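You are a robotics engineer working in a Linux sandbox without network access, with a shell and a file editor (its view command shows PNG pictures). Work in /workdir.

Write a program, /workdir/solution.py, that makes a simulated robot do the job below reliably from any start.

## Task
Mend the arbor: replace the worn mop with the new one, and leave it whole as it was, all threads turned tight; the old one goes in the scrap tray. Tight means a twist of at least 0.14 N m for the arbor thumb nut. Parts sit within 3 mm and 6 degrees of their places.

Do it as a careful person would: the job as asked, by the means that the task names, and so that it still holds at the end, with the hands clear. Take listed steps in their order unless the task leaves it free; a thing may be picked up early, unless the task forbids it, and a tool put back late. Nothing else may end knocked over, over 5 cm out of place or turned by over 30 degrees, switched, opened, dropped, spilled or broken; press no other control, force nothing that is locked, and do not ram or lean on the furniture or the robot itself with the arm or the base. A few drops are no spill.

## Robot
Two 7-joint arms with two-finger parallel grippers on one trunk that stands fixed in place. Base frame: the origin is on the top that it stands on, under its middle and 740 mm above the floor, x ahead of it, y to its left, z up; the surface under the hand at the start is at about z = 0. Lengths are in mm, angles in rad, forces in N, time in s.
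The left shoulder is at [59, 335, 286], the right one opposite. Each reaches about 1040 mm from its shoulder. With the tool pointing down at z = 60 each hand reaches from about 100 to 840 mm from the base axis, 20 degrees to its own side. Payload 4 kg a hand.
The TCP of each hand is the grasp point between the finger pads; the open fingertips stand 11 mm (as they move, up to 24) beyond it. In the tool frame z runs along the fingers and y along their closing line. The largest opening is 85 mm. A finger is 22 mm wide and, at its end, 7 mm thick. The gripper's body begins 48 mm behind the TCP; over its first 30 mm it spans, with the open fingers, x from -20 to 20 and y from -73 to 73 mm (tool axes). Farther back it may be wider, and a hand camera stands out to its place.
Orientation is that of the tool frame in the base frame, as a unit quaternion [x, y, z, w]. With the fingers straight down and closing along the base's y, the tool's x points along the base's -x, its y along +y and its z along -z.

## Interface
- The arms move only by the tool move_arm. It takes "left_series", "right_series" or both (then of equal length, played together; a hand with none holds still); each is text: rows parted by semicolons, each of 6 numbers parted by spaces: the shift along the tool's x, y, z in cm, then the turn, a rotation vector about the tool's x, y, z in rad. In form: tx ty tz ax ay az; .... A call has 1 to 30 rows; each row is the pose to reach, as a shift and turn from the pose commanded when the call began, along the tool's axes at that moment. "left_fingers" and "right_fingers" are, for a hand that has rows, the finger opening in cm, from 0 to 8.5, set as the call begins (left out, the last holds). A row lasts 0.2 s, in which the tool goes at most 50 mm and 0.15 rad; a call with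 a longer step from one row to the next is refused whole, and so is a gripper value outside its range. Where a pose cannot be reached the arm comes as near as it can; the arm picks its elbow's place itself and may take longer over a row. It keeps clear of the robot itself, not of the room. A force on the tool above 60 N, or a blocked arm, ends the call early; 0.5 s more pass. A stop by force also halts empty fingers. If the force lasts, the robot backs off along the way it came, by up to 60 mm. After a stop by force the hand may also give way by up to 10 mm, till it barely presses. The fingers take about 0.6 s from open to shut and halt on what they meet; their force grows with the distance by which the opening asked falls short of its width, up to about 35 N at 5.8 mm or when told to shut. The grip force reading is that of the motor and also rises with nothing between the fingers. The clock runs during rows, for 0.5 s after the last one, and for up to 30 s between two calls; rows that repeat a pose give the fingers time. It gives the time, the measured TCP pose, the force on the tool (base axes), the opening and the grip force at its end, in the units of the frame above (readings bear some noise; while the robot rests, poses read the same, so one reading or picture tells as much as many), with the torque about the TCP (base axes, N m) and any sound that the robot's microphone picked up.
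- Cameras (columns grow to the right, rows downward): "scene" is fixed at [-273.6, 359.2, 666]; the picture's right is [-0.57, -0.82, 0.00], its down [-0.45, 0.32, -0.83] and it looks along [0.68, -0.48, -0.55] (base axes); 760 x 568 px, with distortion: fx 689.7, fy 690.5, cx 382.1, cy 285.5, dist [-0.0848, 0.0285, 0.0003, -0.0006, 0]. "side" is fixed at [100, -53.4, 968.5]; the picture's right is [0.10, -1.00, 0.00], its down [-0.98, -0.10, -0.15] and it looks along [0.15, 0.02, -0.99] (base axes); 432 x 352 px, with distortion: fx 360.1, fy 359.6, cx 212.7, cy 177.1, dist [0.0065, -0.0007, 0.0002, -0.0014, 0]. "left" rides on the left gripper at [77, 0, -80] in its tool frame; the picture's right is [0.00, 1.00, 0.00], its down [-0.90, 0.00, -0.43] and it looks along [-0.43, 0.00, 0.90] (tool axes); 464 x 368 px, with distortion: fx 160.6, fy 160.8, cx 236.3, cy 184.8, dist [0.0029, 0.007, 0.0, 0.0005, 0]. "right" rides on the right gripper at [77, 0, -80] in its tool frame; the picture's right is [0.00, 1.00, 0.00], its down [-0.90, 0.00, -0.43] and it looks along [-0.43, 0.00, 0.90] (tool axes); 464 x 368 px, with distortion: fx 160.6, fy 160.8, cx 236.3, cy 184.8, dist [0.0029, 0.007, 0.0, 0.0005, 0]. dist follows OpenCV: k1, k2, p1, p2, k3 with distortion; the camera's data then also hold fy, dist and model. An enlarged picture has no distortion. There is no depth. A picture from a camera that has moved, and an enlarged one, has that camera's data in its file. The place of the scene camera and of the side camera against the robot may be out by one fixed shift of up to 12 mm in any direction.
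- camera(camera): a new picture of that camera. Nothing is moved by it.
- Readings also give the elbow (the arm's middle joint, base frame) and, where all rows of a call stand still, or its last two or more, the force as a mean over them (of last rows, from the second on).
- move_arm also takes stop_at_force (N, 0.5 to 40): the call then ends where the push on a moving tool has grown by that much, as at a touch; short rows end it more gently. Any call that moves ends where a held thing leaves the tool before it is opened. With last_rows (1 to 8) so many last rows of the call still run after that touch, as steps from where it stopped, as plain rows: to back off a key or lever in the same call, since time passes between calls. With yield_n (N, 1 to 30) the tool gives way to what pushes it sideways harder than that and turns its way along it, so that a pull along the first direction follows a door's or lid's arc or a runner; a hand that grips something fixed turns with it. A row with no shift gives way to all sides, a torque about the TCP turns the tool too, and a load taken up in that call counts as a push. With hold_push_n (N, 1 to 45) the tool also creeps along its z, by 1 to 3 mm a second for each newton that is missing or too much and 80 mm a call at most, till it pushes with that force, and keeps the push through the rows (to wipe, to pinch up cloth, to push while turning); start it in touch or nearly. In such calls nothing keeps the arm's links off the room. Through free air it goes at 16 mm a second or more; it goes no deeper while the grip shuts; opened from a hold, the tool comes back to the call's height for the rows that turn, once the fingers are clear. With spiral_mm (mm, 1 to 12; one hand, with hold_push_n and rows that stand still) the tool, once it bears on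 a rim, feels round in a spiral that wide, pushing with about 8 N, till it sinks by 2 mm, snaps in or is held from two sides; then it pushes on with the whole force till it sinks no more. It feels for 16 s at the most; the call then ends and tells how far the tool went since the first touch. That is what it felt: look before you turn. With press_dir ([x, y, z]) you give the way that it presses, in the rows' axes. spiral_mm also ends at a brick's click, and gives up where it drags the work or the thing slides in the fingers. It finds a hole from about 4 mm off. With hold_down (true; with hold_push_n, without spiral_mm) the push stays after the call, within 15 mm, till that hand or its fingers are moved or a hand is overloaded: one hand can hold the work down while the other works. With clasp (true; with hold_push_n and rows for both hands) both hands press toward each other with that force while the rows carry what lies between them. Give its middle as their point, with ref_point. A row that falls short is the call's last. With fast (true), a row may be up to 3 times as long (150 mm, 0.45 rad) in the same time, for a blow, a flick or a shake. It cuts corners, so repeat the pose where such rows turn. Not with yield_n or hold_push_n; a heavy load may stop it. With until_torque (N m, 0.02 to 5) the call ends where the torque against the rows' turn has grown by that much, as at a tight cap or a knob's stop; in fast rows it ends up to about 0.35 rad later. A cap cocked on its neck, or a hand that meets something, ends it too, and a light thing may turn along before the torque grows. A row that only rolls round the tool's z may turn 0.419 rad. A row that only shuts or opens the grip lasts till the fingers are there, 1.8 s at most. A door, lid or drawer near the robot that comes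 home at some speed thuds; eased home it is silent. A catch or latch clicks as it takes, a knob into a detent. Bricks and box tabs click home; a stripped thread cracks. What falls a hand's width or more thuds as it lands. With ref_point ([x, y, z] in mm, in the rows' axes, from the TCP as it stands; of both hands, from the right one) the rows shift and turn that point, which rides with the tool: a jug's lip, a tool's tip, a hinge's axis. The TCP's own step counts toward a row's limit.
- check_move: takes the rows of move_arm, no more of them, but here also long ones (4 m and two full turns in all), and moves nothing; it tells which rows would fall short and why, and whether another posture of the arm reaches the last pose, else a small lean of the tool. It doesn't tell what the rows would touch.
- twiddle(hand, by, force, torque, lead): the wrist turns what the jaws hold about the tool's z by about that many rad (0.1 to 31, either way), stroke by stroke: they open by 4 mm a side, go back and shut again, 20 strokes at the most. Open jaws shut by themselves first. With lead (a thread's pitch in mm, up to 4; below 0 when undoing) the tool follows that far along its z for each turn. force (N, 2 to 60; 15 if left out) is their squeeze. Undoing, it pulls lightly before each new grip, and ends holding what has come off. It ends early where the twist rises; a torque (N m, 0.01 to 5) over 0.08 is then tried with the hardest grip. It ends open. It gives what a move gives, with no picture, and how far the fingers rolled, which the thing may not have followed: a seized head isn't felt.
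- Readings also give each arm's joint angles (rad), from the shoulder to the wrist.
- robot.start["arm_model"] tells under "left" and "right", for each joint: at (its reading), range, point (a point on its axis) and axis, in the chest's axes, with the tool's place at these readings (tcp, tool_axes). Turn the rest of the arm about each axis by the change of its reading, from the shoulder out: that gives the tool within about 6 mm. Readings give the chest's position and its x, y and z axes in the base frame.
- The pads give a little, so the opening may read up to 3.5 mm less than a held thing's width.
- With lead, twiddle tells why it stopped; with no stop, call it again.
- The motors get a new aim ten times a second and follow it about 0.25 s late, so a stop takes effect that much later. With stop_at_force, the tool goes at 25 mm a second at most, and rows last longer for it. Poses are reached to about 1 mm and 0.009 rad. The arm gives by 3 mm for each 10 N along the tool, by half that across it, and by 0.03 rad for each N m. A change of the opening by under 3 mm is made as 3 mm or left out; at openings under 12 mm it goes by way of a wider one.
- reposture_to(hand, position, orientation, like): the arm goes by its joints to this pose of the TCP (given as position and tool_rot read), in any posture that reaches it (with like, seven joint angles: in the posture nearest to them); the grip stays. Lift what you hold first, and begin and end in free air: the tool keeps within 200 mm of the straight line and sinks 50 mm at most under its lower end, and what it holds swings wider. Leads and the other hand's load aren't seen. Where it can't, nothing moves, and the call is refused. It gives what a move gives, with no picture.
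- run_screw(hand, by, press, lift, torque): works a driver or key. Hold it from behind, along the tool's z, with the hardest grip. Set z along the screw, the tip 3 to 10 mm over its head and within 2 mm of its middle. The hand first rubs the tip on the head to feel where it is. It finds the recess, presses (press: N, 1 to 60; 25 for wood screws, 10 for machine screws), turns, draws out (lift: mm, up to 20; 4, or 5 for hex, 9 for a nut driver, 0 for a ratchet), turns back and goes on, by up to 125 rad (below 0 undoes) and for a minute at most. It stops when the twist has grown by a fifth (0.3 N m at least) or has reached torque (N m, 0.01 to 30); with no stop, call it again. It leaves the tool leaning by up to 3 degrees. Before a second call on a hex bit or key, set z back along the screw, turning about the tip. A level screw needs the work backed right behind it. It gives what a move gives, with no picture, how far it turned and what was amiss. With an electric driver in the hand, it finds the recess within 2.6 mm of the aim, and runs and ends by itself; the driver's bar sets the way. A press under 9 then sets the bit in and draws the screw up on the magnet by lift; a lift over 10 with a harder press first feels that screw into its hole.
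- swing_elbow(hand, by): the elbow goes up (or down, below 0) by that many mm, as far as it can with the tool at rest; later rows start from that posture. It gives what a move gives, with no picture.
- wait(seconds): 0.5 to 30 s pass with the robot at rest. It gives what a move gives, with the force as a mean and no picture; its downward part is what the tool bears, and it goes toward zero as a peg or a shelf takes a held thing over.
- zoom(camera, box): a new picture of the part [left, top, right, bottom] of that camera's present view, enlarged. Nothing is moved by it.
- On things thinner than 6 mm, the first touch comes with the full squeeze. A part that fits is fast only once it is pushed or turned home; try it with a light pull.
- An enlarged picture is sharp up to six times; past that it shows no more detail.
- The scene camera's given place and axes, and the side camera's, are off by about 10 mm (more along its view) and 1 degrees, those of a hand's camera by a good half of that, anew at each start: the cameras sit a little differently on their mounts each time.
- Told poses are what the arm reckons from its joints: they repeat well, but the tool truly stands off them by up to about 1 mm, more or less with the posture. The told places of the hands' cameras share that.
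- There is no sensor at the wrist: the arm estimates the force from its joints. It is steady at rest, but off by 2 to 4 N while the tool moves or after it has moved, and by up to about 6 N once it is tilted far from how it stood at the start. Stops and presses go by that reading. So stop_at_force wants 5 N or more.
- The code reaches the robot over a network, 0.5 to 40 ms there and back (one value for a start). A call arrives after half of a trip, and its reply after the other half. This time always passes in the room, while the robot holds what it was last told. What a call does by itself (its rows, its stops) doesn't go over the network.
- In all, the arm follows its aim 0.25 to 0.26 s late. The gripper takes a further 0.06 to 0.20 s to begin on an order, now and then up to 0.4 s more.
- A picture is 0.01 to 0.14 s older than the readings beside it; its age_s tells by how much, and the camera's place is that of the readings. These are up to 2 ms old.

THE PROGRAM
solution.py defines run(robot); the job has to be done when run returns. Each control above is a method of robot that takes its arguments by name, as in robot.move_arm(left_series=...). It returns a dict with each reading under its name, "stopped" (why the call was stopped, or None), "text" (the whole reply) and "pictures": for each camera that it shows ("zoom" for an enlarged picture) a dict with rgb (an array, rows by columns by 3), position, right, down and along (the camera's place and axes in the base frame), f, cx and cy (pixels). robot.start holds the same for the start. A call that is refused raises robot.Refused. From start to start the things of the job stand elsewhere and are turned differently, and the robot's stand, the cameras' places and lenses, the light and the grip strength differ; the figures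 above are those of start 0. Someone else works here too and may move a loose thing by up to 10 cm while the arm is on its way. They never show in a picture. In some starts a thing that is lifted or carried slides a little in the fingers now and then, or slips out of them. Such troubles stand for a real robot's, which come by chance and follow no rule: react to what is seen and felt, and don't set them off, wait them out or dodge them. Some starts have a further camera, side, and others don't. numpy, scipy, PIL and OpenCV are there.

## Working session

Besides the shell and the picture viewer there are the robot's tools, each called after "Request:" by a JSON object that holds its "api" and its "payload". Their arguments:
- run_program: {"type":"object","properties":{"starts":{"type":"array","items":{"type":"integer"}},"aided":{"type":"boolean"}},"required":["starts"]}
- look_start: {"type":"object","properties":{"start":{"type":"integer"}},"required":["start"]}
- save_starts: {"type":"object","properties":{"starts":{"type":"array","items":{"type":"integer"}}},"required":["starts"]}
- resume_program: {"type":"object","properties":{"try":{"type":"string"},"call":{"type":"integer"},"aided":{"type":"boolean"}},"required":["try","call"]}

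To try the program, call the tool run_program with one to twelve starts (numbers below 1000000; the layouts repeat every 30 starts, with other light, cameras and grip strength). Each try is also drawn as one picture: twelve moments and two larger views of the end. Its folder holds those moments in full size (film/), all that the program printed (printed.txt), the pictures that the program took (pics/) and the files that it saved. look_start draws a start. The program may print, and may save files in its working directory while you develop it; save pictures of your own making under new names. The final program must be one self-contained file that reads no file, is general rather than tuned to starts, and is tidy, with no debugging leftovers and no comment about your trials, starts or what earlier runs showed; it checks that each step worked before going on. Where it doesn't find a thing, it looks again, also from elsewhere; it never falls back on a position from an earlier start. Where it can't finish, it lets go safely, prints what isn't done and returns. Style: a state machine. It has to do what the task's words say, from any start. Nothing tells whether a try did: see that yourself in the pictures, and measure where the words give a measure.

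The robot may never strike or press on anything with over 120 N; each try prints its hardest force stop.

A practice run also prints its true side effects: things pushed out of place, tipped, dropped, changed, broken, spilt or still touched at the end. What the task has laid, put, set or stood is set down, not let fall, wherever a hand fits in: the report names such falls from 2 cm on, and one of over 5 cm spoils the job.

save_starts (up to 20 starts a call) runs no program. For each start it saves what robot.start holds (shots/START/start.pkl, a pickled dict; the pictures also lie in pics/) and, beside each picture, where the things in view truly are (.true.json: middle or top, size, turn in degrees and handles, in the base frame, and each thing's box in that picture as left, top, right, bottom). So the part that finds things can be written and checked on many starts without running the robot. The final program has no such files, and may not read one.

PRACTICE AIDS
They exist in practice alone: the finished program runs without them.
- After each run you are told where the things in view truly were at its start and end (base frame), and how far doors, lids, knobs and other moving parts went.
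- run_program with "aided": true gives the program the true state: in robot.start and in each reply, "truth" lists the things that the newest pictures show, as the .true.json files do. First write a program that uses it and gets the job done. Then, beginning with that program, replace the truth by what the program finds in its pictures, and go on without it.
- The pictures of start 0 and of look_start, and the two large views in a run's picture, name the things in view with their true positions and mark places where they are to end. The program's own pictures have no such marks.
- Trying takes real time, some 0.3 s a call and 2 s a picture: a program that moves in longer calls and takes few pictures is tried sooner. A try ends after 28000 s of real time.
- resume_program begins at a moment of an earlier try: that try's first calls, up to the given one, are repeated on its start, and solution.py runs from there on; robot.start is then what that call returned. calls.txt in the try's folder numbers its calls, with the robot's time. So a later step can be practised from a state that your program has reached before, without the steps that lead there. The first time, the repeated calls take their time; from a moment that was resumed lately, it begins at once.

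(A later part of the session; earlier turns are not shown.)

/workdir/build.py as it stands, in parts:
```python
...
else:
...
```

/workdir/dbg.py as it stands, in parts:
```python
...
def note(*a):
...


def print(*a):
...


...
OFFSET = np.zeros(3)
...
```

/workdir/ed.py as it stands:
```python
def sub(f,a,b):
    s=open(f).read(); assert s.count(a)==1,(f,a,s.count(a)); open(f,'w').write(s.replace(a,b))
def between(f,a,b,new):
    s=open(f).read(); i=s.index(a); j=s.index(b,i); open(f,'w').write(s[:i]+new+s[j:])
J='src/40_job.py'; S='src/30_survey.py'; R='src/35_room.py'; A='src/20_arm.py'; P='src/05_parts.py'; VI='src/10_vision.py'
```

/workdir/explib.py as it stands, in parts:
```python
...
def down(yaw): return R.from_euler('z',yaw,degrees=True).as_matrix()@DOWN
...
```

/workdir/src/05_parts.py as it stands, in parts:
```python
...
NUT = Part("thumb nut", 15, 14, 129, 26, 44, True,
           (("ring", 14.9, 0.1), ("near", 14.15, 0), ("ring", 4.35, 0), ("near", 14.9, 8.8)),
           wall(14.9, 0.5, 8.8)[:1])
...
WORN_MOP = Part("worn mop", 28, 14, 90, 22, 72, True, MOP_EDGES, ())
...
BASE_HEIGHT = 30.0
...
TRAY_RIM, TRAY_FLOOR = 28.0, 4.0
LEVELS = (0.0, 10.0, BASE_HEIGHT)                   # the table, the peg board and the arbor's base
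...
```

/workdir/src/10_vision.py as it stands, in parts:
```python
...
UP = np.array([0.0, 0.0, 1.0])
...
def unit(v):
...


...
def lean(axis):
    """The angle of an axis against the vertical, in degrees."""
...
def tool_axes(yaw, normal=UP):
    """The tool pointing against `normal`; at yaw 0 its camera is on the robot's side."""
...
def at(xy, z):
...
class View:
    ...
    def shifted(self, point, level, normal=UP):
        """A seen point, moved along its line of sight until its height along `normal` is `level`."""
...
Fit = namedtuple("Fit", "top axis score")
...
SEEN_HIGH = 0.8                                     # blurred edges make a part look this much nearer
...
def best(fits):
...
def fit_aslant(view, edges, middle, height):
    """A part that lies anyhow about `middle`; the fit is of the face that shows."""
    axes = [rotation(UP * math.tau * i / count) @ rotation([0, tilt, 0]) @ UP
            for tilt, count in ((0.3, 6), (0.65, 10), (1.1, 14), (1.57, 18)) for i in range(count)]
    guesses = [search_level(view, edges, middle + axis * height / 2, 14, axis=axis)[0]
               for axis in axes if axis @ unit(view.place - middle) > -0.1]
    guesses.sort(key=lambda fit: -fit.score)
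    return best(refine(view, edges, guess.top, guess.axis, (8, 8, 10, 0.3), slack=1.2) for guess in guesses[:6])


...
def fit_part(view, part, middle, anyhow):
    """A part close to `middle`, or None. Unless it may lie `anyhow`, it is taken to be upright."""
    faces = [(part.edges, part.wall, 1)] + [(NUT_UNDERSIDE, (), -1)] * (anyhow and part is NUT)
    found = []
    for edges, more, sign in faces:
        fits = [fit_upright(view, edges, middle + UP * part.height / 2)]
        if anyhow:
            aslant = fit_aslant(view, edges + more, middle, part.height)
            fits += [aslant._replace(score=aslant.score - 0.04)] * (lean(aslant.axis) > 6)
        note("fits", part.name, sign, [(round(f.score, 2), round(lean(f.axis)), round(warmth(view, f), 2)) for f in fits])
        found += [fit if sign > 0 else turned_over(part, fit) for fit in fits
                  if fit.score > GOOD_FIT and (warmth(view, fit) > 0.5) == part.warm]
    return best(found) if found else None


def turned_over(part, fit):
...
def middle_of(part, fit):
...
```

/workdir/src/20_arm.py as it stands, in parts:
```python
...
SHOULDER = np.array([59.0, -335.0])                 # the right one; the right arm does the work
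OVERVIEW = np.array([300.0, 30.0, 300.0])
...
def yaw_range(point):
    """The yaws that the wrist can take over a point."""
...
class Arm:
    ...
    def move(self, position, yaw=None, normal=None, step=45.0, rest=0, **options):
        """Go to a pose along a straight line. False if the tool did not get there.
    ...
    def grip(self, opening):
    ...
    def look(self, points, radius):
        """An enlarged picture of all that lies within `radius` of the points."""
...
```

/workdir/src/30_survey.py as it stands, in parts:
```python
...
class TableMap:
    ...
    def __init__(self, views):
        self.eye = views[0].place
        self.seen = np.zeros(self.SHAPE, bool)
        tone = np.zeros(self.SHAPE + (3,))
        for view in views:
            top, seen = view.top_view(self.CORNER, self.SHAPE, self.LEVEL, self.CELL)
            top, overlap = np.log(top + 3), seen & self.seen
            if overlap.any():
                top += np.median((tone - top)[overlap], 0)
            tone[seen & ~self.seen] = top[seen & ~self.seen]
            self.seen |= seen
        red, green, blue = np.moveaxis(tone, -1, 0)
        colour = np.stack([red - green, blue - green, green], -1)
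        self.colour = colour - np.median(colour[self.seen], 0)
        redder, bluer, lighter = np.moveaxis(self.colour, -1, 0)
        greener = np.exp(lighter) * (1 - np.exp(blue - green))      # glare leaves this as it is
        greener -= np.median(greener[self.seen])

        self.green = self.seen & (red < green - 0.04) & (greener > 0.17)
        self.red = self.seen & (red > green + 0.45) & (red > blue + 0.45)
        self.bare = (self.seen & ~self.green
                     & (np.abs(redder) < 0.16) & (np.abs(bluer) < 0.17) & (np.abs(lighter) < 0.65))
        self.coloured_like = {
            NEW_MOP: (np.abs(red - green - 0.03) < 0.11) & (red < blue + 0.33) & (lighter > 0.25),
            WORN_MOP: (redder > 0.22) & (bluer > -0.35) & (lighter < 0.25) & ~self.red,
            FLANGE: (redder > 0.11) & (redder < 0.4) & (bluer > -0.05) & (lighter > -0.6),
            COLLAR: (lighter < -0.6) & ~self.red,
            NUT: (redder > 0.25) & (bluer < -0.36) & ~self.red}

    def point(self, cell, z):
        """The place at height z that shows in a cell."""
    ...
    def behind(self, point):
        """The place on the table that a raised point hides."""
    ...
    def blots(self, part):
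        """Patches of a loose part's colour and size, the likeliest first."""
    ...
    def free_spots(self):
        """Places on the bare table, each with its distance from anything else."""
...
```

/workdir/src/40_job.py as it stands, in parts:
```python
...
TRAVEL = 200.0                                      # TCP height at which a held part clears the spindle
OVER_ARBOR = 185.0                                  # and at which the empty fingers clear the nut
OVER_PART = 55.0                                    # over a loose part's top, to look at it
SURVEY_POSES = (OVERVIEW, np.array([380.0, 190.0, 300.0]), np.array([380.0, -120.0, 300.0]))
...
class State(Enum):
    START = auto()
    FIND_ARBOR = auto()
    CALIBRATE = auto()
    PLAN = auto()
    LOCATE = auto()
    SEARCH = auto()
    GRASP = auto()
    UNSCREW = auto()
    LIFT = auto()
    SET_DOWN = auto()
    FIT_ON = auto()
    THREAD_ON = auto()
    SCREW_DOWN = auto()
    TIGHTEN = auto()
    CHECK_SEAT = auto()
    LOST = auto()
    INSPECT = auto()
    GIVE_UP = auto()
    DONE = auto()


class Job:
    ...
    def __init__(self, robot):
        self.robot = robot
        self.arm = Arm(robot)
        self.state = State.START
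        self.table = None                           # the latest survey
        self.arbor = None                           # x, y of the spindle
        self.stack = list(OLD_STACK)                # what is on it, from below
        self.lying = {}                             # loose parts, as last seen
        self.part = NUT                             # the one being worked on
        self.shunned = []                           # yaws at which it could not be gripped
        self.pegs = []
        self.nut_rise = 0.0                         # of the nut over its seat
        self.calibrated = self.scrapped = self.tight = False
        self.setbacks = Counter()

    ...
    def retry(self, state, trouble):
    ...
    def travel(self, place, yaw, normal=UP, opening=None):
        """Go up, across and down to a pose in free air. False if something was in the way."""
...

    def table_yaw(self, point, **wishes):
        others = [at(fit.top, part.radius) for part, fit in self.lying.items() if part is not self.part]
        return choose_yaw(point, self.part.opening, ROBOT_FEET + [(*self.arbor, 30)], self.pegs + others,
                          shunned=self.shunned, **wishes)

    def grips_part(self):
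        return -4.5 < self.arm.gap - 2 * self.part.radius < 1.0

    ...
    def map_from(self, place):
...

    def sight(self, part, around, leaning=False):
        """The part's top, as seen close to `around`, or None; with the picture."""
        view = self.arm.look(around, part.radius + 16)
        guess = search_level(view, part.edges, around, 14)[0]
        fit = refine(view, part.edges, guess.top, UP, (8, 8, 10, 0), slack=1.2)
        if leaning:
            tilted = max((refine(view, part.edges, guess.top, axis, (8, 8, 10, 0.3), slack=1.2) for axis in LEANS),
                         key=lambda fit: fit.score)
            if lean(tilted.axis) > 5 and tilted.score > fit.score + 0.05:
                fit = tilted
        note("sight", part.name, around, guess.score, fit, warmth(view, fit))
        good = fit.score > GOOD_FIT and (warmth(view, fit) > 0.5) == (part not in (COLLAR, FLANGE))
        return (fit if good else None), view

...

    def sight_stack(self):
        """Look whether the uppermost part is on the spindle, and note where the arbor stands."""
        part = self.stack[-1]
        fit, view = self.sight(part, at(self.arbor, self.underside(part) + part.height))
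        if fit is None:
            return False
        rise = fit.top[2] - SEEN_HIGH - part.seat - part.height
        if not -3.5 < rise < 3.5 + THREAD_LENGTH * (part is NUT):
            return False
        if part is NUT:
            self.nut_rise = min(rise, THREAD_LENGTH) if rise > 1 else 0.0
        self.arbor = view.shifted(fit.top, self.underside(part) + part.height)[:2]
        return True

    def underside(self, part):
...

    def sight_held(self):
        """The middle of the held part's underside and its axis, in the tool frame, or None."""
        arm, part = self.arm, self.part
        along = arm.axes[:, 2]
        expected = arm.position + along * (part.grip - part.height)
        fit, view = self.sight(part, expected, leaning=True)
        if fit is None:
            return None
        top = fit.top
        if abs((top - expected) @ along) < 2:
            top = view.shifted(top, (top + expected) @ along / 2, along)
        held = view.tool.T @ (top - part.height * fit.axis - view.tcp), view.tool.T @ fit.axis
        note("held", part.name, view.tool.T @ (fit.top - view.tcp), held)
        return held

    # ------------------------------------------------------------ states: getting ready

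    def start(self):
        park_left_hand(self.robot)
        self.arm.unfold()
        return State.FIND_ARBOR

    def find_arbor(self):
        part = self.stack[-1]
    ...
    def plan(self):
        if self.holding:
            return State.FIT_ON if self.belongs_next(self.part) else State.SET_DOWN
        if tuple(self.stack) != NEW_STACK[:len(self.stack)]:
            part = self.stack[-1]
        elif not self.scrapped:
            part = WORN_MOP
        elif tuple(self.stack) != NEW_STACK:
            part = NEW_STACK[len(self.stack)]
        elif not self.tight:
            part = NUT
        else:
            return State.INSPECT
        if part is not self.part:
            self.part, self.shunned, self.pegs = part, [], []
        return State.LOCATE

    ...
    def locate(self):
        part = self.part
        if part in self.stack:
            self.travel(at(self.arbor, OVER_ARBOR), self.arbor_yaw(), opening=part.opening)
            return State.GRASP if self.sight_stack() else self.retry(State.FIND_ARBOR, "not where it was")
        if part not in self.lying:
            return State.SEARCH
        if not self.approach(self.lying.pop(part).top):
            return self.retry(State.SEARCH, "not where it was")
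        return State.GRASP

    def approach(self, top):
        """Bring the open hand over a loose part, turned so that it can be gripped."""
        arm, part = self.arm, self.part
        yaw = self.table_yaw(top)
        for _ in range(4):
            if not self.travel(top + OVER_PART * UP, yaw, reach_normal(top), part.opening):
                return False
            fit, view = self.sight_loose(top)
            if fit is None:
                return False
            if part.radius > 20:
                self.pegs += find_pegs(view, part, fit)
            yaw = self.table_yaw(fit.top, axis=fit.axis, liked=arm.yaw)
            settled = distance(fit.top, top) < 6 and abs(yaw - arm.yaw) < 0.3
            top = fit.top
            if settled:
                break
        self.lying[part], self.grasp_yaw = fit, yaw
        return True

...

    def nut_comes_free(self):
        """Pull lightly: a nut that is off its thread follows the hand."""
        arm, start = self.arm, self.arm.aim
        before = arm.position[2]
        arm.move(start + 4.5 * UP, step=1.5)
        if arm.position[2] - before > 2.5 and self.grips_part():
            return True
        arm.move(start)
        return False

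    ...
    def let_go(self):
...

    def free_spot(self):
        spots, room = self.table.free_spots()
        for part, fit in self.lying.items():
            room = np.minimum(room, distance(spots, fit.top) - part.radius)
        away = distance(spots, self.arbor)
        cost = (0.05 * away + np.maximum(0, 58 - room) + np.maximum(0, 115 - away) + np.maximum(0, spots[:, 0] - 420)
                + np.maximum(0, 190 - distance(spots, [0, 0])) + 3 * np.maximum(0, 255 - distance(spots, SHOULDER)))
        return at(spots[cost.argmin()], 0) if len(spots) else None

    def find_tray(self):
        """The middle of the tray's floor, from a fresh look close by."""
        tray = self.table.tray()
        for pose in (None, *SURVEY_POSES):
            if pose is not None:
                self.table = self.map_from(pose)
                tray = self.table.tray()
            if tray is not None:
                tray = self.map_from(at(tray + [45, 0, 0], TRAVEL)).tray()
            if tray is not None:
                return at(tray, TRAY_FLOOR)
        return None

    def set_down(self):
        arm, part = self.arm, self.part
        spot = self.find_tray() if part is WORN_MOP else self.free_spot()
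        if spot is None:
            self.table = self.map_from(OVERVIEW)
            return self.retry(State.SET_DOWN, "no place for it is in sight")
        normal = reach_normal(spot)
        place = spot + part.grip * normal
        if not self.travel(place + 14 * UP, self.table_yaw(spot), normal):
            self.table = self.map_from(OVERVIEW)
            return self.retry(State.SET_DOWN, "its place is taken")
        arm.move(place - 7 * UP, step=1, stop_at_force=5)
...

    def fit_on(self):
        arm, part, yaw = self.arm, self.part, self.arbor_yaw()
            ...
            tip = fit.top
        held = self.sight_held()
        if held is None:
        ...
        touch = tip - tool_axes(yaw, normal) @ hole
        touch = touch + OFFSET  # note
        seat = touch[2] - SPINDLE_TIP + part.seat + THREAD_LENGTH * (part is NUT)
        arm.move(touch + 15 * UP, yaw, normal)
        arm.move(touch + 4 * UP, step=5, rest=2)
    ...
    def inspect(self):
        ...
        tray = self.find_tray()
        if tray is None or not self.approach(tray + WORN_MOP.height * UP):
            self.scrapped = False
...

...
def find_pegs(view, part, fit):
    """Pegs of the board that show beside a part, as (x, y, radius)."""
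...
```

```bash
cd /workdir; cat > src/35_room.py <<'EOF'


# ---------------------------------------------------------------- how the hand takes and lays a part

HAND = np.array([[0, -62, -63, 24], [0, 0, -63, 24], [0, 62, -63, 24],      # balls that cover its body,
                 [77, -32, -85, 24], [77, 0, -85, 24], [77, 32, -85, 24],   # its camera and the wrist:
                 [0, 0, -125, 42], [0, 0, -210, 50], [0, 0, -300, 55]])     # tool x, y, z and radius
ROBOT_FEET = [(0, 0, 95, 999), (60, 335, 65, 999), (60, -335, 65, 999)]     # x, y, radius, height
BACK_OF_BENCH = (1400, 0, 920, 999)
WRIST_LENGTH, WRIST_REACH = 310.0, 245.0            # the wrist can't come nearer to the shoulder
UNDERHAND, OVERHAND = 0.58, 1.05                    # how far it can lean over a table, camera down and up

Pose = namedtuple("Pose", "place yaw normal")


def distance(a, b):
    return np.linalg.norm(np.asarray(a)[..., :2] - np.asarray(b)[..., :2], axis=-1)


def reach_normal(point):
    """The tool's lean that brings a point on the table within reach: none, but near the shoulder."""
    sine = np.clip((WRIST_REACH - distance(point, SHOULDER)) / WRIST_LENGTH, 0, 0.45)
    return at(unit(point[:2] - SHOULDER) * sine, math.sqrt(1 - sine ** 2))


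def leaned(yaw, angle):
    """The normal of a tool that leans toward its camera's side."""
    return UP * math.cos(angle) + tool_axes(yaw)[:, 0] * math.sin(angle)


def skew_of(part, axis):
    """By how much a held part leans toward the camera; all but the nut are alike either way up."""
    skew = math.atan2(axis[0], -axis[2])
    return skew if part is NUT else (skew + 1.3) % math.pi - 1.3


def gripping_pose(part, fit, yaw):
    """Along its axis where it stands or leans, from above where it lies, aslant where it is upside down."""
    middle = middle_of(part, fit)
    if lean(fit.axis) < 36:
        normal = fit.axis if lean(fit.axis) else reach_normal(middle)
        return Pose(middle + (part.grip - part.height / 2) * normal, yaw, normal)
    if lean(fit.axis) < 150:
        normal = reach_normal(middle)
        return Pose(middle + 19 * normal, yaw, normal)
    normal = leaned(yaw, UNDERHAND)
    return Pose(middle + 13 * normal + 10 * UP, yaw, normal)


def laying_pose(part, hold, spot, yaw):
    """In which a part, held as `hold` tells in the tool frame, touches down as nearly upright as can be."""
    angle = -np.clip(skew_of(part, hold.axis), -UNDERHAND, OVERHAND)
    normal = leaned(yaw, angle) if abs(angle) > 0.07 else reach_normal(spot)
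    axes = tool_axes(yaw, normal)
    axis = axes @ hold.axis
    rise = part.height / 2 * abs(axis[2]) + part.radius * np.linalg.norm(axis[:2])
    return Pose(spot + rise * UP - axes @ middle_of(part, hold), yaw, normal)


def strain(place, axes, things):
    """How ill a pose suits the arm: 0 where the hand clears all things and the wrist is at ease."""
    things, balls = np.array(things), place + HAND[:, :3] @ axes.T
    clear = np.maximum(distance(balls[:, None], things) - things[:, 2], balls[:, 2:] - things[:, 3]) - HAND[:, 3:]
    return (0.5 * np.maximum(0, 15 - clear.min(0)).sum()
            + 0.2 * max(0, WRIST_REACH - distance(place - WRIST_LENGTH * axes[:, 2], SHOULDER))
            + 8 * abs(axes[:2, 2] @ unit(place[:2] - SHOULDER)))


def pinch(place, axes, opening, things):
    """How far the open fingers come too close to low things, each (x, y, radius)."""
    return sum(max(0, 4 + thing[2] - (np.abs((thing[:2] - place[:2]) @ axes[:2, :2]) - [11, opening / 2 + 8]).max())
               for thing in things)
EOF
cat > e3.py <<'EOF'
from ed import *
sub(VI,'''               for axis in axes if axis @ unit(view.place - middle) > -0.1]''','''               for axis in axes if axis @ unit(view.place - middle) > 0.15]''')
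sub(VI,'''            fits += [aslant._replace(score=aslant.score - 0.04)] * (lean(aslant.axis) > 6)
''','''            if lean(aslant.axis) > 6 and aslant.axis @ unit(view.place - middle) > 0.2:
                fits.append(aslant._replace(score=aslant.score - 0.04))
''')
sub(J,'''    SET_DOWN = auto()
''','''    SET_DOWN = auto()
    STAND_UP = auto()
''')
sub(J,'''        self.shunned = []   ''','''        self.hold = None                            # how it sits in the fingers, in the tool frame
        self.shunned = []   ''')
between(J,'    def table_yaw(self','    def grips_part','''    def tall_things(self):
        things = ROBOT_FEET + [BACK_OF_BENCH, (*self.arbor, 30, 145), (*self.arbor, 70, BASE_HEIGHT)]
        tray = self.table.tray()
        return things if tray is None else things + [(*tray[:2], 80, TRAY_RIM)]

    def easiest(self, point, pose_at, axis=UP, liked=0.0):
        """Of the poses over a point, one for each yaw, that which suits a part with the given axis best."""
        part, tall = self.part, self.tall_things()
        low = self.pegs + [at(fit.top, other.radius) for other, fit in self.lying.items() if other is not part]

        def cost(pose):
            axes = tool_axes(pose.yaw, pose.normal)
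            skew = skew_of(part, axes.T @ axis)
            return (abs(pose.yaw - liked) + strain(pose.place, axes, tall)
                    + 0.5 * pinch(pose.place, axes, part.opening, low)
                    + 20 * abs(axis @ tool_axes(pose.yaw)[:, 1]) + 15 * max(0, -skew - UNDERHAND)
                    + sum(4 * max(0, 1 - abs(math.sin(pose.yaw - yaw)) / 0.7) for yaw in self.shunned))

        first, last = yaw_range(point)
        return min(map(pose_at, [np.clip(liked, first, last), *np.linspace(first, last, 66)]), key=cost)

    def grip_for(self, fit, liked):
        return self.easiest(fit.top, lambda yaw: gripping_pose(self.part, fit, yaw), fit.axis, liked)

''')
between(J,'    def sight(self','    def sight_stack','''    def sight(self, part, middle, anyhow=False):
        """The part as seen close to `middle`, or None; with the picture."""
        view = self.arm.look(middle, part.radius + 16)
        fit = fit_part(view, part, middle, anyhow)
        note("sight", part.name, middle, fit)
        return fit, view

    def sight_loose(self, middle):
        """The loose part in work, put exactly on its level if it lies flat, or None."""
        part = self.part
        fit, view = self.sight(part, middle, anyhow=True)
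        if fit is None:
            return None
        seen = fit.top[2] - SEEN_HIGH
        known = min((level + part.height * (fit.axis[2] > 0) for level in LEVELS), key=lambda z: abs(z - seen))
        flat = abs(fit.axis[2]) > 0.999 and abs(known - seen) < 2.5
        fit = fit._replace(top=view.shifted(fit.top, known if flat else seen))
        if part.radius > 20:
            self.pegs += find_pegs(view, part, fit)
        return fit

''')
sub(J,'self.sight(part, at(self.arbor, self.underside(part) + part.height))','self.sight(part, at(self.arbor, self.underside(part) + part.height / 2))')
between(J,'    def sight_held','    # ------------------------------------------------------------ states: getting ready','''    def sight_held(self):
        """Look how the part sits in the fingers now. False if it doesn't show."""
        arm, part = self.arm, self.part
        fit, view = self.sight(part, arm.position + arm.axes @ middle_of(part, self.hold), anyhow=True)
        if fit is None:
            return False
        along = view.tool[:, 2]
        slid = (fit.top - view.tcp) @ along - self.hold.top[2]
        top = view.shifted(fit.top, fit.top @ along - slid / 2, along) if abs(slid) < 2 else fit.top
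        self.hold = Fit(view.tool.T @ (top - view.tcp), view.tool.T @ fit.axis, fit.score)
        note("held", part.name, slid, self.hold)
        return True

''')
sub(J,'''        if self.holding:
            return State.FIT_ON if''','''        if self.holding and abs(skew_of(self.part, self.hold.axis)) > 0.07:
            return State.STAND_UP
        if self.holding:
            return State.FIT_ON if''')
sub(J,'self.approach(self.lying.pop(part).top)','self.approach(self.lying.pop(part))')
between(J,'    def approach(self','    def nut_comes_free','''    def approach(self, fit):
        """Bring the open hand over a loose part that is thought to lie so, turned so that it can be gripped."""
        arm, part = self.arm, self.part
        yaw, other_side_tried = self.grip_for(fit, 0.0).yaw, False
        for _ in range(5):
            middle = middle_of(part, fit)
            if not self.travel(middle + OVER_PART * UP, yaw, reach_normal(middle), part.opening):
                return False
            seen = self.sight_loose(middle)
            if seen is None and other_side_tried:
                return False
            if seen is None:
                self.shunned.append(yaw)
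                yaw, other_side_tried = self.grip_for(fit, yaw).yaw, True
                self.shunned.pop()
                continue
            fit, yaw = seen, self.grip_for(seen, arm.yaw).yaw
            if distance(middle_of(part, fit), middle) < 6 and abs(yaw - arm.yaw) < 0.3:
                self.lying[part] = fit
                return True
        return False

    def approach_upright(self, spot):
        return self.approach(Fit(spot + self.part.height * UP, UP, 0.0))

    def search(self):
        for pose in SURVEY_POSES:
            self.table = self.map_from(pose)
            taken = [at(fit.top, 20) for fit in self.lying.values()]
            taken += [at(self.table.behind(at(self.arbor, z)), 35) for z in (70, 100, 130)]
            taken += [(x, y, radius + 30) for x, y, radius, _ in ROBOT_FEET]
            for spot in self.table.blots(self.part):
                note("blot", spot, min(distance(spot, other) - other[2] for other in taken))
                if all(distance(spot, other) > other[2] for other in taken) and self.approach_upright(at(spot, 4)):
                    return State.PLAN
        return self.retry(State.SEARCH, "not in sight")

    def grasp(self):
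        arm, part = self.arm, self.part
        if part in self.stack:
            fit = Fit(at(self.arbor, self.underside(part) + part.height), UP, 1.0)
            place, yaw, normal = gripping_pose(part, fit, arm.yaw)
        else:
            fit = self.lying[part]
            place, yaw, normal = self.grip_for(fit, arm.yaw)
        above = place + normal * (arm.aim[2] - place[2]) / normal[2]
        arm.move(above, yaw, normal)
        arm.move(place + 12 * normal, step=5, stop_at_force=8) and arm.move(place, step=2, stop_at_force=7)
        if np.linalg.norm(arm.position - place) < 3:
            arm.move(place, rest=1)
            arm.grip(0)
            if self.grips_part():
                self.hold = Fit(arm.axes.T @ (fit.top - arm.position) * [1, 0, 1],
                                unit(arm.axes.T @ fit.axis * [1, 0, 1]), 1.0)
                if part is NUT and part in self.stack:
                    return State.UNSCREW if WORN_MOP in self.stack else State.THREAD_ON
                return State.LIFT
            arm.grip(part.opening)
        arm.move(above, step=10)
        self.shunned.append(yaw)
        return self.retry(State.LOCATE, "the fingers did not get round it")

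''')
between(J,'    def free_spot(self','    def find_tray','''    def free_spots(self, room_wanted):
        """Places on the bare table, and for each a cost that is lowest where it is roomy and handy."""
        spots, room = self.table.free_spots()
        for part, fit in self.lying.items():
            room = np.minimum(room, distance(spots, fit.top) - part.radius)
        away = distance(spots, self.arbor)
        shortfalls = (room_wanted - room, 115 - away, spots[:, 0] - 420, 190 - distance(spots, [0, 0]),
                      3 * (255 - distance(spots, SHOULDER)))
        return np.c_[spots, np.zeros(len(spots))], 0.05 * away + np.maximum(0, shortfalls).sum(0)

''')
between(J,'    def set_down(self','    def fit_on','''    def lay(self, pose):
        """Lower the held part until it touches, and let go. False if something was in the way."""
        if not self.travel(pose.place + 14 * UP, pose.yaw, pose.normal):
            self.table = self.map_from(OVERVIEW)
            return False
        self.arm.move(pose.place - 7 * UP, step=1, stop_at_force=5)
        self.let_go()
        return True

    def set_down(self):
        part = self.part
        spots, cost = self.free_spots(50)
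        spot = self.find_tray() if part is WORN_MOP else spots[cost.argmin()]
        if spot is None:
            return self.retry(State.SET_DOWN, "the tray is not in sight")
        if not self.lay(self.easiest(spot, lambda yaw: laying_pose(part, self.hold, spot, yaw))):
            return self.retry(State.SET_DOWN, "its place is taken")
        fit = self.sight_loose(spot + part.height / 2 * UP)
        if fit is None:
            return State.LOST
        self.lying[part] = fit
        self.scrapped |= part is WORN_MOP
        return State.PLAN

    def stand_up(self):
        """Lay a part that sits askew in the fingers with a leaning hand; a nut upside down takes two goes."""
        part, tall = self.part, self.tall_things()
        spots, costs = self.free_spots(70)
        choices = []
        for yaw in np.arange(-7, 2, 0.25):
            offset, _, normal = laying_pose(part, self.hold, np.zeros(3), yaw)
            axes = tool_axes(yaw, normal)
            choices += [(costs[i] + strain(spots[i] + offset, axes, tall), i, yaw) for i in costs.argsort()[:1500:5]
                        if yaw_range(spots[i])[0] + 0.5 < yaw < yaw_range(spots[i])[1] - 0.5]
        _, i, yaw = min(choices)
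        note("stand", min(choices), spots[i], self.hold, skew_of(part, self.hold.axis))
        if not self.lay(laying_pose(part, self.hold, spots[i], yaw)):
            return self.retry(State.STAND_UP, "there is no room to stand it up")
        self.arm.move(at(self.arm.aim, TRAVEL))
        self.lying[part] = Fit(spots[i] + part.height * UP, UP, 0.0)
        return self.retry(State.PLAN, "laid down to stand it upright")

''')
between(J,'        held = self.sight_held()','        touch = touch + OFFSET','''        if not self.sight_held():
            return self.retry(State.SET_DOWN, "it does not show in the fingers")
        if abs(skew_of(part, self.hold.axis)) > 0.07:
            return State.STAND_UP
        touch = tip + part.height / 2 * UP - tool_axes(yaw) @ middle_of(part, self.hold)
''')
sub(J,'arm.move(touch + 15 * UP, yaw, normal)','arm.move(touch + 15 * UP)')
sub(J,'not self.approach(tray + WORN_MOP.height * UP)','not self.approach_upright(tray)')
sub(J,'OVER_PART = 55.0                                    # over a loose part\'s top, to look at it','OVER_PART = 62.0                                    # over a loose part\'s middle, to look at it')
sub(S,'''        self.green = self.seen''','''        self.green = self.seen''')
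EOF
python e3.py; python build.py; grep -n "table_yaw\|choose_yaw\|LEANS\|leaning=" src/*.py
cat > hook_flip.py <<'EOF'

_fp = fit_part
_LIE = {"thumb nut": 2, "collar": 1, "flange": 1}
def _hook(job):
    global fit_part
    def fit_part(view, part, middle, anyhow):
        f = _fp(view, part, middle, anyhow)
        if f is not None and anyhow and job.setbacks[State.STAND_UP, part] < _LIE.get(part.name, 0) and not job.holding and job.state is not State.SET_DOWN:
            return turned_over(part, f)
        return f
    global skew_of
    _sk = skew_of
    def skew_of(part, axis):
        return _sk(NUT if job.setbacks[State.STAND_UP, part] < _LIE.get(part.name, 0) else part, axis)
    job.state = State.PLAN
    job.hold = None
    job.screw_down = job.thread_on = lambda: State.DONE
EOF
grep STATE runs/016_start4/trace.txt | sed -n 14,26p
```

```text
1419 lines
STATE GRASP flange after 123
STATE LIFT flange after 128
STATE SET_DOWN flange after 130
STATE LOCATE worn mop after 138
STATE GRASP worn mop after 142
STATE LIFT worn mop after 147
STATE SET_DOWN worn mop after 149
STATE SEARCH new mop after 161
STATE LOCATE new mop after 170
STATE GRASP new mop after 172
STATE LIFT new mop after 177
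STATE FIT_ON new mop after 179
STATE CHECK_SEAT new mop after 191
```

```bash
cd /workdir; grep STATE runs/016_start4/trace.txt | sed -n 27p; python build.py 016_start4 194 hook_flip.py
```

```text
STATE LOCATE flange after 193Traceback (most recent call last):
  File "/workdir/build.py", line 11, in <module>
    src+=f'\n_RESUME = ({n}, {base64.b64encode(S[n])!r})\n'
                                               ~^^^
KeyError: 194
```

Request:
{"api": "resume_program", "payload": {"try": "016_start4", "call": 194, "aided": true}}

```text
start 4: the program ran to its end; ended at 347 s after 0 calls; force stops 0; side effects: none; picture: runs/017_start4/film.png
truly, at the start (base frame, mm): polishing arbor middle [220.0, 61.0, 70.0], turned -91.0 degrees; felt wheel middle [220.0, 61.0, 72.0], turned -91.0 degrees; new mop middle [298.0, 247.0, 17.0], turned 78.0 degrees; arbor flange middle [220.0, 61.0, 108.0], turned -91.0 degrees; arbor collar middle [220.0, 61.0, 120.0], turned -91.0 degrees; arbor thumb nut middle [220.0, 61.0, 136.0], turned -91.0 degrees; worn mop middle [220.0, 61.0, 97.0], turned -91.0 degrees; scrap top [267.0, -143.0, 4.0], turned -99.0 degrees; arbor leaflet middle [533.0, 63.0, 133.0], turned -101.0 degrees; scrap tray middle [267.0, -143.0, 14.0], turned -99.0 degrees; copper wire spool middle [625.0, 675.0, 24.0], turned 90.0 degrees; duster middle [268.0, 600.0, 23.0], its own corners [[304.0, 623.0, 1.0], [247.0, 682.0, 1.0], [290.0, 688.0, 28.0], [219.0, 519.0, 1.0]], 18% lying open; mop peg board middle [240.0, 310.0, 10.0], turned -90.0 degrees; brass wire spool middle [610.0, 760.0, 24.0], turned 90.0 degrees
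truly, at the end (base frame, mm): polishing arbor middle [220.0, 61.0, 70.0], turned -91.0 degrees; felt wheel middle [220.0, 61.0, 72.0], turned -91.0 degrees; new mop middle [219.0, 61.0, 97.0], turned 121.0 degrees; arbor flange middle [353.0, -31.0, 4.0], turned -134.0 degrees; arbor collar middle [342.0, 120.0, 8.0], turned -160.0 degrees; arbor thumb nut middle [342.0, 41.0, 7.0], turned -86.0 degrees; worn mop middle [268.0, -143.0, 11.0], turned -135.0 degrees; scrap top [267.0, -143.0, 4.0], turned -99.0 degrees; duster middle [268.0, 600.0, 23.0], its own corners [[304.0, 623.0, 1.0], [247.0, 682.0, 1.0], [290.0, 688.0, 28.0], [219.0, 519.0, 1.0]], 18% lying open; scrap tray middle [267.0, -143.0, 14.0], turned -99.0 degrees; mop peg board middle [240.0, 310.0, 10.0], turned -90.0 degrees; arbor leaflet middle [533.0, 63.0, 133.0], turned -101.0 degrees
Traceback (most recent call last):
  File "solution.py", line 1412, in run
    _start(_Spy(robot))
    ~~~~~~^^^^^^^^^^^^^
  File "solution.py", line 1386, in _start
    job = Job(robot)
  File "solution.py", line 720, in __init__
    self.arm = Arm(robot)
               ~~~^^^^^^^
  File "solution.py", line 375, in __init__
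    self.lens = robot.start["pictures"]["right"]
                ~~~~~~~~~~~~~~~~~~~~~~~^^^^^^^^^
KeyError: 'right'
```

```bash
cd /workdir; python build.py 016_start4 193 hook_flip.py
```

```text
1438 lines
```

Request:
{"api": "resume_program", "payload": {"try": "016_start4", "call": 193, "aided": true}}

```text
start 4: the program ran to its end; ended at 347 s after 0 calls; force stops 0; side effects: none; picture: runs/018_start4/film.png
truly, at the start (base frame, mm): polishing arbor middle [220.0, 61.0, 70.0], turned -91.0 degrees; felt wheel middle [220.0, 61.0, 72.0], turned -91.0 degrees; new mop middle [298.0, 247.0, 17.0], turned 78.0 degrees; arbor flange middle [220.0, 61.0, 108.0], turned -91.0 degrees; arbor collar middle [220.0, 61.0, 120.0], turned -91.0 degrees; arbor thumb nut middle [220.0, 61.0, 136.0], turned -91.0 degrees; worn mop middle [220.0, 61.0, 97.0], turned -91.0 degrees; scrap top [267.0, -143.0, 4.0], turned -99.0 degrees; arbor leaflet middle [533.0, 63.0, 133.0], turned -101.0 degrees; scrap tray middle [267.0, -143.0, 14.0], turned -99.0 degrees; copper wire spool middle [625.0, 675.0, 24.0], turned 90.0 degrees; duster middle [268.0, 600.0, 23.0], its own corners [[304.0, 623.0, 1.0], [247.0, 682.0, 1.0], [290.0, 688.0, 28.0], [219.0, 519.0, 1.0]], 18% lying open; mop peg board middle [240.0, 310.0, 10.0], turned -90.0 degrees; brass wire spool middle [610.0, 760.0, 24.0], turned 90.0 degrees
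truly, at the end (base frame, mm): polishing arbor middle [220.0, 61.0, 70.0], turned -91.0 degrees; felt wheel middle [220.0, 61.0, 72.0], turned -91.0 degrees; new mop middle [219.0, 61.0, 97.0], turned 121.0 degrees; arbor flange middle [353.0, -31.0, 4.0], turned -134.0 degrees; arbor collar middle [342.0, 120.0, 8.0], turned -160.0 degrees; arbor thumb nut middle [342.0, 41.0, 7.0], turned -86.0 degrees; worn mop middle [268.0, -143.0, 11.0], turned -135.0 degrees; scrap top [267.0, -143.0, 4.0], turned -99.0 degrees; scrap tray middle [267.0, -143.0, 14.0], turned -99.0 degrees; duster middle [268.0, 600.0, 23.0], its own corners [[304.0, 623.0, 1.0], [247.0, 682.0, 1.0], [290.0, 688.0, 28.0], [219.0, 519.0, 1.0]], 18% lying open; mop peg board middle [240.0, 310.0, 10.0], turned -90.0 degrees; arbor leaflet middle [533.0, 63.0, 133.0], turned -101.0 degrees
     ~^^
  File "solution.py", line 1396, in wrapped
    _snap2(job, robot.n); return f()
    ~~~~~~^^^^^^^^^^^^^^
  File "solution.py", line 1407, in _snap2
    if n not in _SNAPS: _snap(job, n)
                        ~~~~~^^^^^^^^
  File "solution.py", line 1376, in _snap
    _SNAPS[n] = zlib.compress(_pickle.dumps((_plain({k: v for k, v in job.__dict__.items() if k not in ("robot", "arm")}), arm)))
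                              ~~~~~~~~~~~~~^^^^^^^^^^^^^^^^^^^^^^^^^^^^^^^^^^^^^^^^^^^^^^^^^^^^^^^^^^^^^^^^^^^^^^^^^^^^^^^^^^^^^
AttributeError: Can't get local object '_hook.<locals>.<lambda>'
```

```bash
cd /workdir; sed -i 's/    job.screw_down = job.thread_on = lambda: State.DONE/    _WRAP_STOP(job)/' hook_flip.py; cat >> hook_flip.py <<'EOF'
def _WRAP_STOP(job):
    job.__class__.thread_on = lambda self: State.DONE
EOF
python build.py 016_start4 193 hook_flip.py
```

```text
1440 lines
```

Request:
{"api": "resume_program", "payload": {"try": "016_start4", "call": 193, "aided": true}}

```text
start 4: the program ran to its end; ended at 769 s after 205 calls; force stops 0; side effects: pa nut is still touched; picture: runs/019_start4/film.png
truly, at the start (base frame, mm): polishing arbor middle [220.0, 61.0, 70.0], turned -91.0 degrees; felt wheel middle [220.0, 61.0, 72.0], turned -91.0 degrees; new mop middle [298.0, 247.0, 17.0], turned 78.0 degrees; arbor flange middle [220.0, 61.0, 108.0], turned -91.0 degrees; arbor collar middle [220.0, 61.0, 120.0], turned -91.0 degrees; arbor thumb nut middle [220.0, 61.0, 136.0], turned -91.0 degrees; worn mop middle [220.0, 61.0, 97.0], turned -91.0 degrees; scrap top [267.0, -143.0, 4.0], turned -99.0 degrees; arbor leaflet middle [533.0, 63.0, 133.0], turned -101.0 degrees; scrap tray middle [267.0, -143.0, 14.0], turned -99.0 degrees; copper wire spool middle [625.0, 675.0, 24.0], turned 90.0 degrees; duster middle [268.0, 600.0, 23.0], its own corners [[304.0, 623.0, 1.0], [247.0, 682.0, 1.0], [290.0, 688.0, 28.0], [219.0, 519.0, 1.0]], 18% lying open; mop peg board middle [240.0, 310.0, 10.0], turned -90.0 degrees; brass wire spool middle [610.0, 760.0, 24.0], turned 90.0 degrees
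truly, at the end (base frame, mm): polishing arbor middle [220.0, 61.0, 70.0], turned -91.0 degrees; felt wheel middle [220.0, 61.0, 72.0], turned -91.0 degrees; new mop middle [219.0, 62.0, 97.0], turned 120.0 degrees; arbor flange middle [220.0, 61.0, 108.0], turned -29.0 degrees; arbor collar middle [220.0, 61.0, 120.0], turned -115.0 degrees; arbor thumb nut middle [311.0, -49.0, 298.0], turned -147.0 degrees; worn mop middle [268.0, -143.0, 11.0], turned -135.0 degrees; scrap top [267.0, -143.0, 4.0], turned -99.0 degrees; duster middle [268.0, 600.0, 23.0], its own corners [[304.0, 623.0, 1.0], [247.0, 682.0, 1.0], [290.0, 688.0, 28.0], [219.0, 519.0, 1.0]], 18% lying open; scrap tray middle [267.0, -143.0, 14.0], turned -99.0 degrees; arbor leaflet middle [533.0, 63.0, 133.0], turned -101.0 degrees; mop peg board middle [240.0, 310.0, 10.0], turned -90.0 degrees
flange: there is no room to stand it up
flange: laid down to stand it upright
collar: there is no room to stand it up
collar: laid down to stand it upright
thumb nut: there is no room to stand it up
thumb nut: there is no room to stand it up
OVERVIEW.tolist(), orientation=[0.0, 1.0, 0.0, 0.0],
        ^^^^^^^^^^^^^^^^^^^^^^^^^^^^^^^^^^^^^^^^^^^^^^^^^^^^^^^^^^^^^^^^^^^^^^^^^^^
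        like=[heading, 0.35, 0.0, 1.45, 0.0, 1.35, math.pi - heading]))
        ^^^^^^^^^^^^^^^^^^^^^^^^^^^^^^^^^^^^^^^^^^^^^^^^^^^^^^^^^^^^^^
  File "solution.py", line 1320, in call
    r = getattr(self._robot, name)(**k)
           ~~~~~~~~~~~~^^
Refused: it found no way there; nothing moved
```

```bash
cd /workdir; cat > tr.py <<'EOF'
"""python tr.py RUN FROM TO : compact trace"""
import sys,re
a,b=int(sys.argv[2]),int(sys.argv[3]); n=0
for l in open(f'runs/{sys.argv[1]}/trace.txt'):
    m=re.match(r'  #(\d+)',l) or re.search(r'after (\d+)$',l)
    if m: n=int(m[1])
    if a<=n<=b and 'picture' not in l:
        l=re.sub(r't[\d.]+ (move|roll) ','',l.rstrip()); l=l.replace("'stop_at_force': ",'sf').replace("'right_fingers': ",'f').replace('stopped in row','row').replace(' (right hand)','')
        l=re.sub(r'the force on the tool changed by as much as was asked;[^\[]*','force ',l); l=re.sub(r' Mz \S+','',l) if len(sys.argv)<5 else l
        print(l.strip()[:230])
EOF
python tr.py 019_start4 193 245
```

```text
STATE LOCATE flange after 193
#194  [219.6, 61.4, 200.1] yaw 42.8 lean 179.9 F [-0.7, 0.0, -0.5] gap 72.4 0.0 j7 2.559
#195 {f4.8} [353.8, -30.9, 200.5] yaw 0.2 lean 180.0 F [-0.3, -0.4, -1.1] gap 48.2 0.2 j7 2.309
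#196 {sf12, f4.8} [353.4, -30.0, 66.6] yaw 0.2 lean 180.0 F [0.7, 0.4, 0.6] gap 48.2 0.0 j7 2.283
#197 {f4.8} [353.5, -30.0, 66.6] yaw 0.2 lean 180.0 F [0.6, 0.4, 0.6] gap 48.2 0.0 j7 2.283
NOTE fits flange 1 [(0.89, 0, 0.07)]
NOTE sight flange [353.34 -30.22   4.  ] ([352.61 -30.39   1.17] [ 0.  0. -1.] 0.89)
#199  [353.1, -30.0, 199.7] yaw -0.2 lean 179.8 F [1.2, 1.1, -1.1] gap 48.2 0.1 j7 2.306
#200 {f4.8} [353.3, -30.1, 200.5] yaw -94.4 lean 180.0 F [-0.5, -0.6, -1.9] gap 48.2 0.2 j7 0.813
#201 {sf12, f4.8} [353.3, -30.4, 65.8] yaw -94.3 lean 180.0 F [-0.8, -1.9, 0.1] gap 48.2 0.0 j7 0.89
#202 {f4.8} [353.6, -30.1, 66.2] yaw -94.3 lean 180.0 F [-1.0, -2.4, 0.1] gap 48.2 0.0 j7 0.89
NOTE fits flange 1 [(0.86, 0, 0.05)]
NOTE sight flange [353.31 -30.39   4.  ] ([352.85 -29.9    1.01] [-0.  0. -1.] 0.86)
STATE GRASP flange after 203
#204  [354.9, 3.6, 66.7] yaw -94.2 lean 146.5 F [0.6, -1.4, -0.3] gap 48.2 0.0 j7 0.585
#205 {sf8} [353.5, -17.0, 34.7] yaw -94.2 lean 146.5 F [-0.6, 0.3, 1.0] gap 48.2 0.1 j7 0.583
#206 {sf7} [353.5, -24.0, 24.9] yaw -94.2 lean 146.5 F [0.4, 0.0, -0.9] gap 48.2 0.0 j7 0.583   [('fla', [353.0, -31.0, 4.0], -134.0, 0)]
#207  [353.5, -23.5, 25.0] yaw -94.2 lean 146.5 F [0.6, 0.0, -0.8] gap 48.2 0.1 j7 0.583   [('fla', [353.0, -31.0, 4.0], -134.0, 0)]
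#208 t376.3 grip {f0.0} [353.3, -23.3, 25.4] yaw -94.1 lean 146.6 F [-0.1, 0.0, 0.4] gap 31.7 35.8 j7 0.583   [('fla', [353.0, -30.0, 4.0], -134.0, 0)]
STATE LIFT flange after 208
#209  [354.3, -9.6, 45.6] yaw -94.2 lean 146.7 F [0.1, -0.9, -1.4] gap 31.7 35.7 j7 0.579   [('fla', [355.0, -17.0, 24.0], -134.0, 0)]
#210  [354.5, -10.2, 200.4] yaw -94.2 lean 146.7 F [1.0, -0.9, -0.6] gap 31.7 36.3 j7 0.639   [('fla', [354.0, -18.0, 179.0], -134.0, 0)]
NOTE stand (15.46 3151 -3.75) [402. 288.   0.] ([ 7.94 -0.   25.18] [ 0.55 -0.    0.84] 1.00) 2.56
STATE STAND_UP flange after 210
#211  [370.4, 159.7, 200.2] yaw -155.4 lean 135.6 F [-0.4, 0.6, -0.8] gap 31.7 35.8 j7 -0.635   [('fla', [385.0, 149.0, 186.0], -176.0, 60)]
#212  [375.7, 211.4, 199.9] yaw -168.2 lean 130.0 F [-0.1, -1.8, -2.8] gap 31.7 36.0 j7 -1.052  ['right hand out of reach, approached as far as the arm can: row 4 (row 4: joint 6 at its end (1 is at the shoulder); short by 5.0 mm 
#213  [375.6, 210.2, 211.2] yaw -168.1 lean 130.0 F [-0.8, -1.1, -2.2] gap 31.7 36.0 j7 -1.04  ['right hand out of reach, approached as far as the arm can: row 1 (row 1: joint 6 at its end (1 is at the shoulder); short by 18.0 mm 
#214  [300.5, -32.5, 301.6] yaw -168.1 lean 130.0 F [0.2, -1.1, -0.2] gap 31.7 36.2 j7 -1.168   [('fla', [318.0, -44.0, 291.0], 132.0, 76)]
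#215 t398.6 travel reposture_to [300.7, 29.8, 300.2] yaw -0.1 lean 179.6 F [0.9, -1.5, -0.8] gap 31.7 36.3 j7 2.147   [('fla', [295.0, 30.0, 278.0], -45.0, 33)]
#216  [300.7, 29.8, 300.1] yaw -0.1 lean 179.7 F [1.0, -1.5, -0.9] gap 31.7 36.1 j7 2.147   [('fla', [295.0, 30.0, 278.0], -46.0, 33)]
#217  [343.9, 172.6, 246.7] yaw -115.2 lean 147.7 F [1.1, -1.8, -2.6] gap 31.7 35.5 j7 -0.026   [('fla', [357.0, 171.0, 228.0], -140.0, 40)]
#218  [367.9, 249.1, 218.8] yaw -161.7 lean 130.2 F [-0.6, -2.5, -0.7] gap 31.3 35.7 j7 -1.012  ['right hand out of reach, approached as far as the arm can: row 11 (row 11: joint 4, 6 at its end (1 is at the shoulder); short by 7.
#219 {sf12} [370.6, 253.4, 194.5] yaw -166.0 lean 129.2 F [2.2, -2.8, -2.5] gap 31.3 35.7 j7 -1.131  ['right hand out of reach, approached as far as the arm can: row 6 (row 6: joint 4 at its end (1 is at the shoulder); short by 6.
#220 {sf12} [364.5, 258.5, 157.0] yaw -173.9 lean 127.1 F [-1.4, -2.3, 0.2] gap 31.3 36.1 j7 -1.34  ['right hand out of reach, approached as far as the arm can: row 9 (row 9: the arm would meet the other arm; short by 5.0 mm and 0
#221  [364.6, 258.5, 157.0] yaw -173.9 lean 127.1 F [-1.4, -2.3, 0.2] gap 31.3 35.6 j7 -1.34   [('fla', [384.0, 249.0, 148.0], 88.0, 84)]
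#222  [364.6, 256.4, 199.7] yaw -174.1 lean 127.2 F [1.4, -1.3, -1.8] gap 31.3 35.8 j7 -1.279   [('fla', [384.0, 247.0, 191.0], 87.0, 84)]
#223  [330.4, 140.9, 252.0] yaw -93.2 lean 154.2 F [1.5, -1.7, -0.5] gap 31.3 35.4 j7 0.147   [('fla', [339.0, 141.0, 231.0], -124.0, 28)]
#224  [299.0, 29.6, 299.2] yaw 0.2 lean 179.7 F [0.3, 0.3, -0.7] gap 31.3 35.6 j7 1.95   [('fla', [294.0, 29.0, 277.0], -46.0, 33)]
#225  [299.6, 30.2, 299.1] yaw 0.1 lean 179.7 F [0.2, 0.2, 0.0] gap 31.3 35.5 j7 1.948   [('fla', [294.0, 30.0, 277.0], -46.0, 33)]
PRINT flange: there is no room to stand it up
NOTE stand (11.62 2994 -0.50) [390. 216.   0.] ([ 7.94 -0.   25.18] [ 0.55 -0.    0.84] 1.00) -0.58
#228  [383.2, 219.1, 199.5] yaw -28.7 lean 146.5 F [1.2, -2.0, -2.1] gap 31.3 35.7 j7 1.189   [('fla', [390.0, 216.0, 178.0], -70.0, 0)]
#229 {sf12} [384.9, 219.4, 116.4] yaw -28.7 lean 146.6 F [-0.1, -1.6, -0.7] gap 31.3 35.6 j7 1.086   [('fla', [392.0, 216.0, 95.0], -70.0, 0)]
#230 {sf12} [384.5, 219.0, 38.6] yaw -28.7 lean 146.6 F [-1.6, -0.4, -0.8] gap 31.3 35.6 j7 1.004   [('fla', [391.0, 215.0, 18.0], -70.0, 0)]
#231  [384.3, 219.0, 39.4] yaw -28.7 lean 146.6 F [-1.4, -0.2, -0.8] gap 31.3 35.8 j7 1.004   [('fla', [391.0, 216.0, 18.0], -70.0, 0)]
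#232 {sf5} [384.8, 219.2, 25.3] yaw -28.7 lean 146.6 F [-0.1, -0.9, 0.9] gap 31.3 35.5 j7 0.993 STOP row 18: force [('fla', [392.0, 216.0, 4.0], -70.0, 0)]
#233 t444.3 grip {f4.8} [384.8, 219.2, 25.1] yaw -28.7 lean 146.6 F [-0.1, -0.8, 0.2] gap 48.2 0.0 j7 0.993   [('fla', [392.0, 216.0, 4.0], -70.0, 0)]
#234  [364.9, 230.1, 58.6] yaw -28.7 lean 146.6 F [0.1, -1.4, -0.5] gap 47.9 0.1 j7 1.012
#235  [365.0, 230.1, 199.6] yaw -28.6 lean 146.8 F [0.6, -1.5, -0.6] gap 47.9 0.0 j7 1.183
PRINT flange: laid down to stand it upright
STATE LOCATE flange after 235
#236 {f4.8} [390.4, 216.2, 200.4] yaw -0.0 lean 180.0 F [0.4, 0.2, -1.5] gap 48.2 0.1 j7 1.906
#237 {sf12, f4.8} [390.9, 216.0, 65.2] yaw -0.0 lean 179.9 F [1.6, -0.3, -1.5] gap 47.9 0.0 j7 1.845
#238 {f4.8} [391.0, 216.2, 66.0] yaw 0.0 lean 179.8 F [1.5, -0.3, -1.6] gap 47.9 0.1 j7 1.845
NOTE fits flange 1 [(0.87, 0, 0.03)]
NOTE sight flange [390. 216.   4.] ([391.   215.89   9.32] [-0. -0.  1.] 0.87)
STATE GRASP flange after 239
#240  [392.2, 215.4, 65.6] yaw -0.0 lean 179.9 F [0.9, -1.4, -2.1] gap 47.9 0.0 j7 1.848
#241 {sf8} [392.2, 215.2, 37.3] yaw -0.0 lean 179.9 F [0.0, 0.0, -1.1] gap 48.2 0.0 j7 1.838
#242 {sf7} [392.3, 215.5, 25.1] yaw -0.0 lean 179.9 F [-1.1, -0.2, -0.8] gap 47.9 0.1 j7 1.834   [('fla', [392.0, 216.0, 4.0], -70.0, 0)]
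#243  [392.4, 215.7, 25.6] yaw 0.0 lean 179.8 F [-1.1, -0.2, -0.9] gap 47.9 0.0 j7 1.834   [('fla', [392.0, 216.0, 4.0], -70.0, 0)]
#244 t463.1 grip {f0.0} [392.4, 215.7, 25.7] yaw 0.0 lean 179.8 F [-1.1, -0.2, -0.5] gap 31.3 35.8 j7 1.834   [('fla', [392.0, 216.0, 4.0], -70.0, 0)]
STATE LIFT flange after 244
#245  [392.3, 215.7, 51.3] yaw -0.1 lean 179.9 F [0.9, -0.7, -0.5] gap 31.3 35.2 j7 1.843   [('fla', [392.0, 216.0, 30.0], -70.0, 0)]
```

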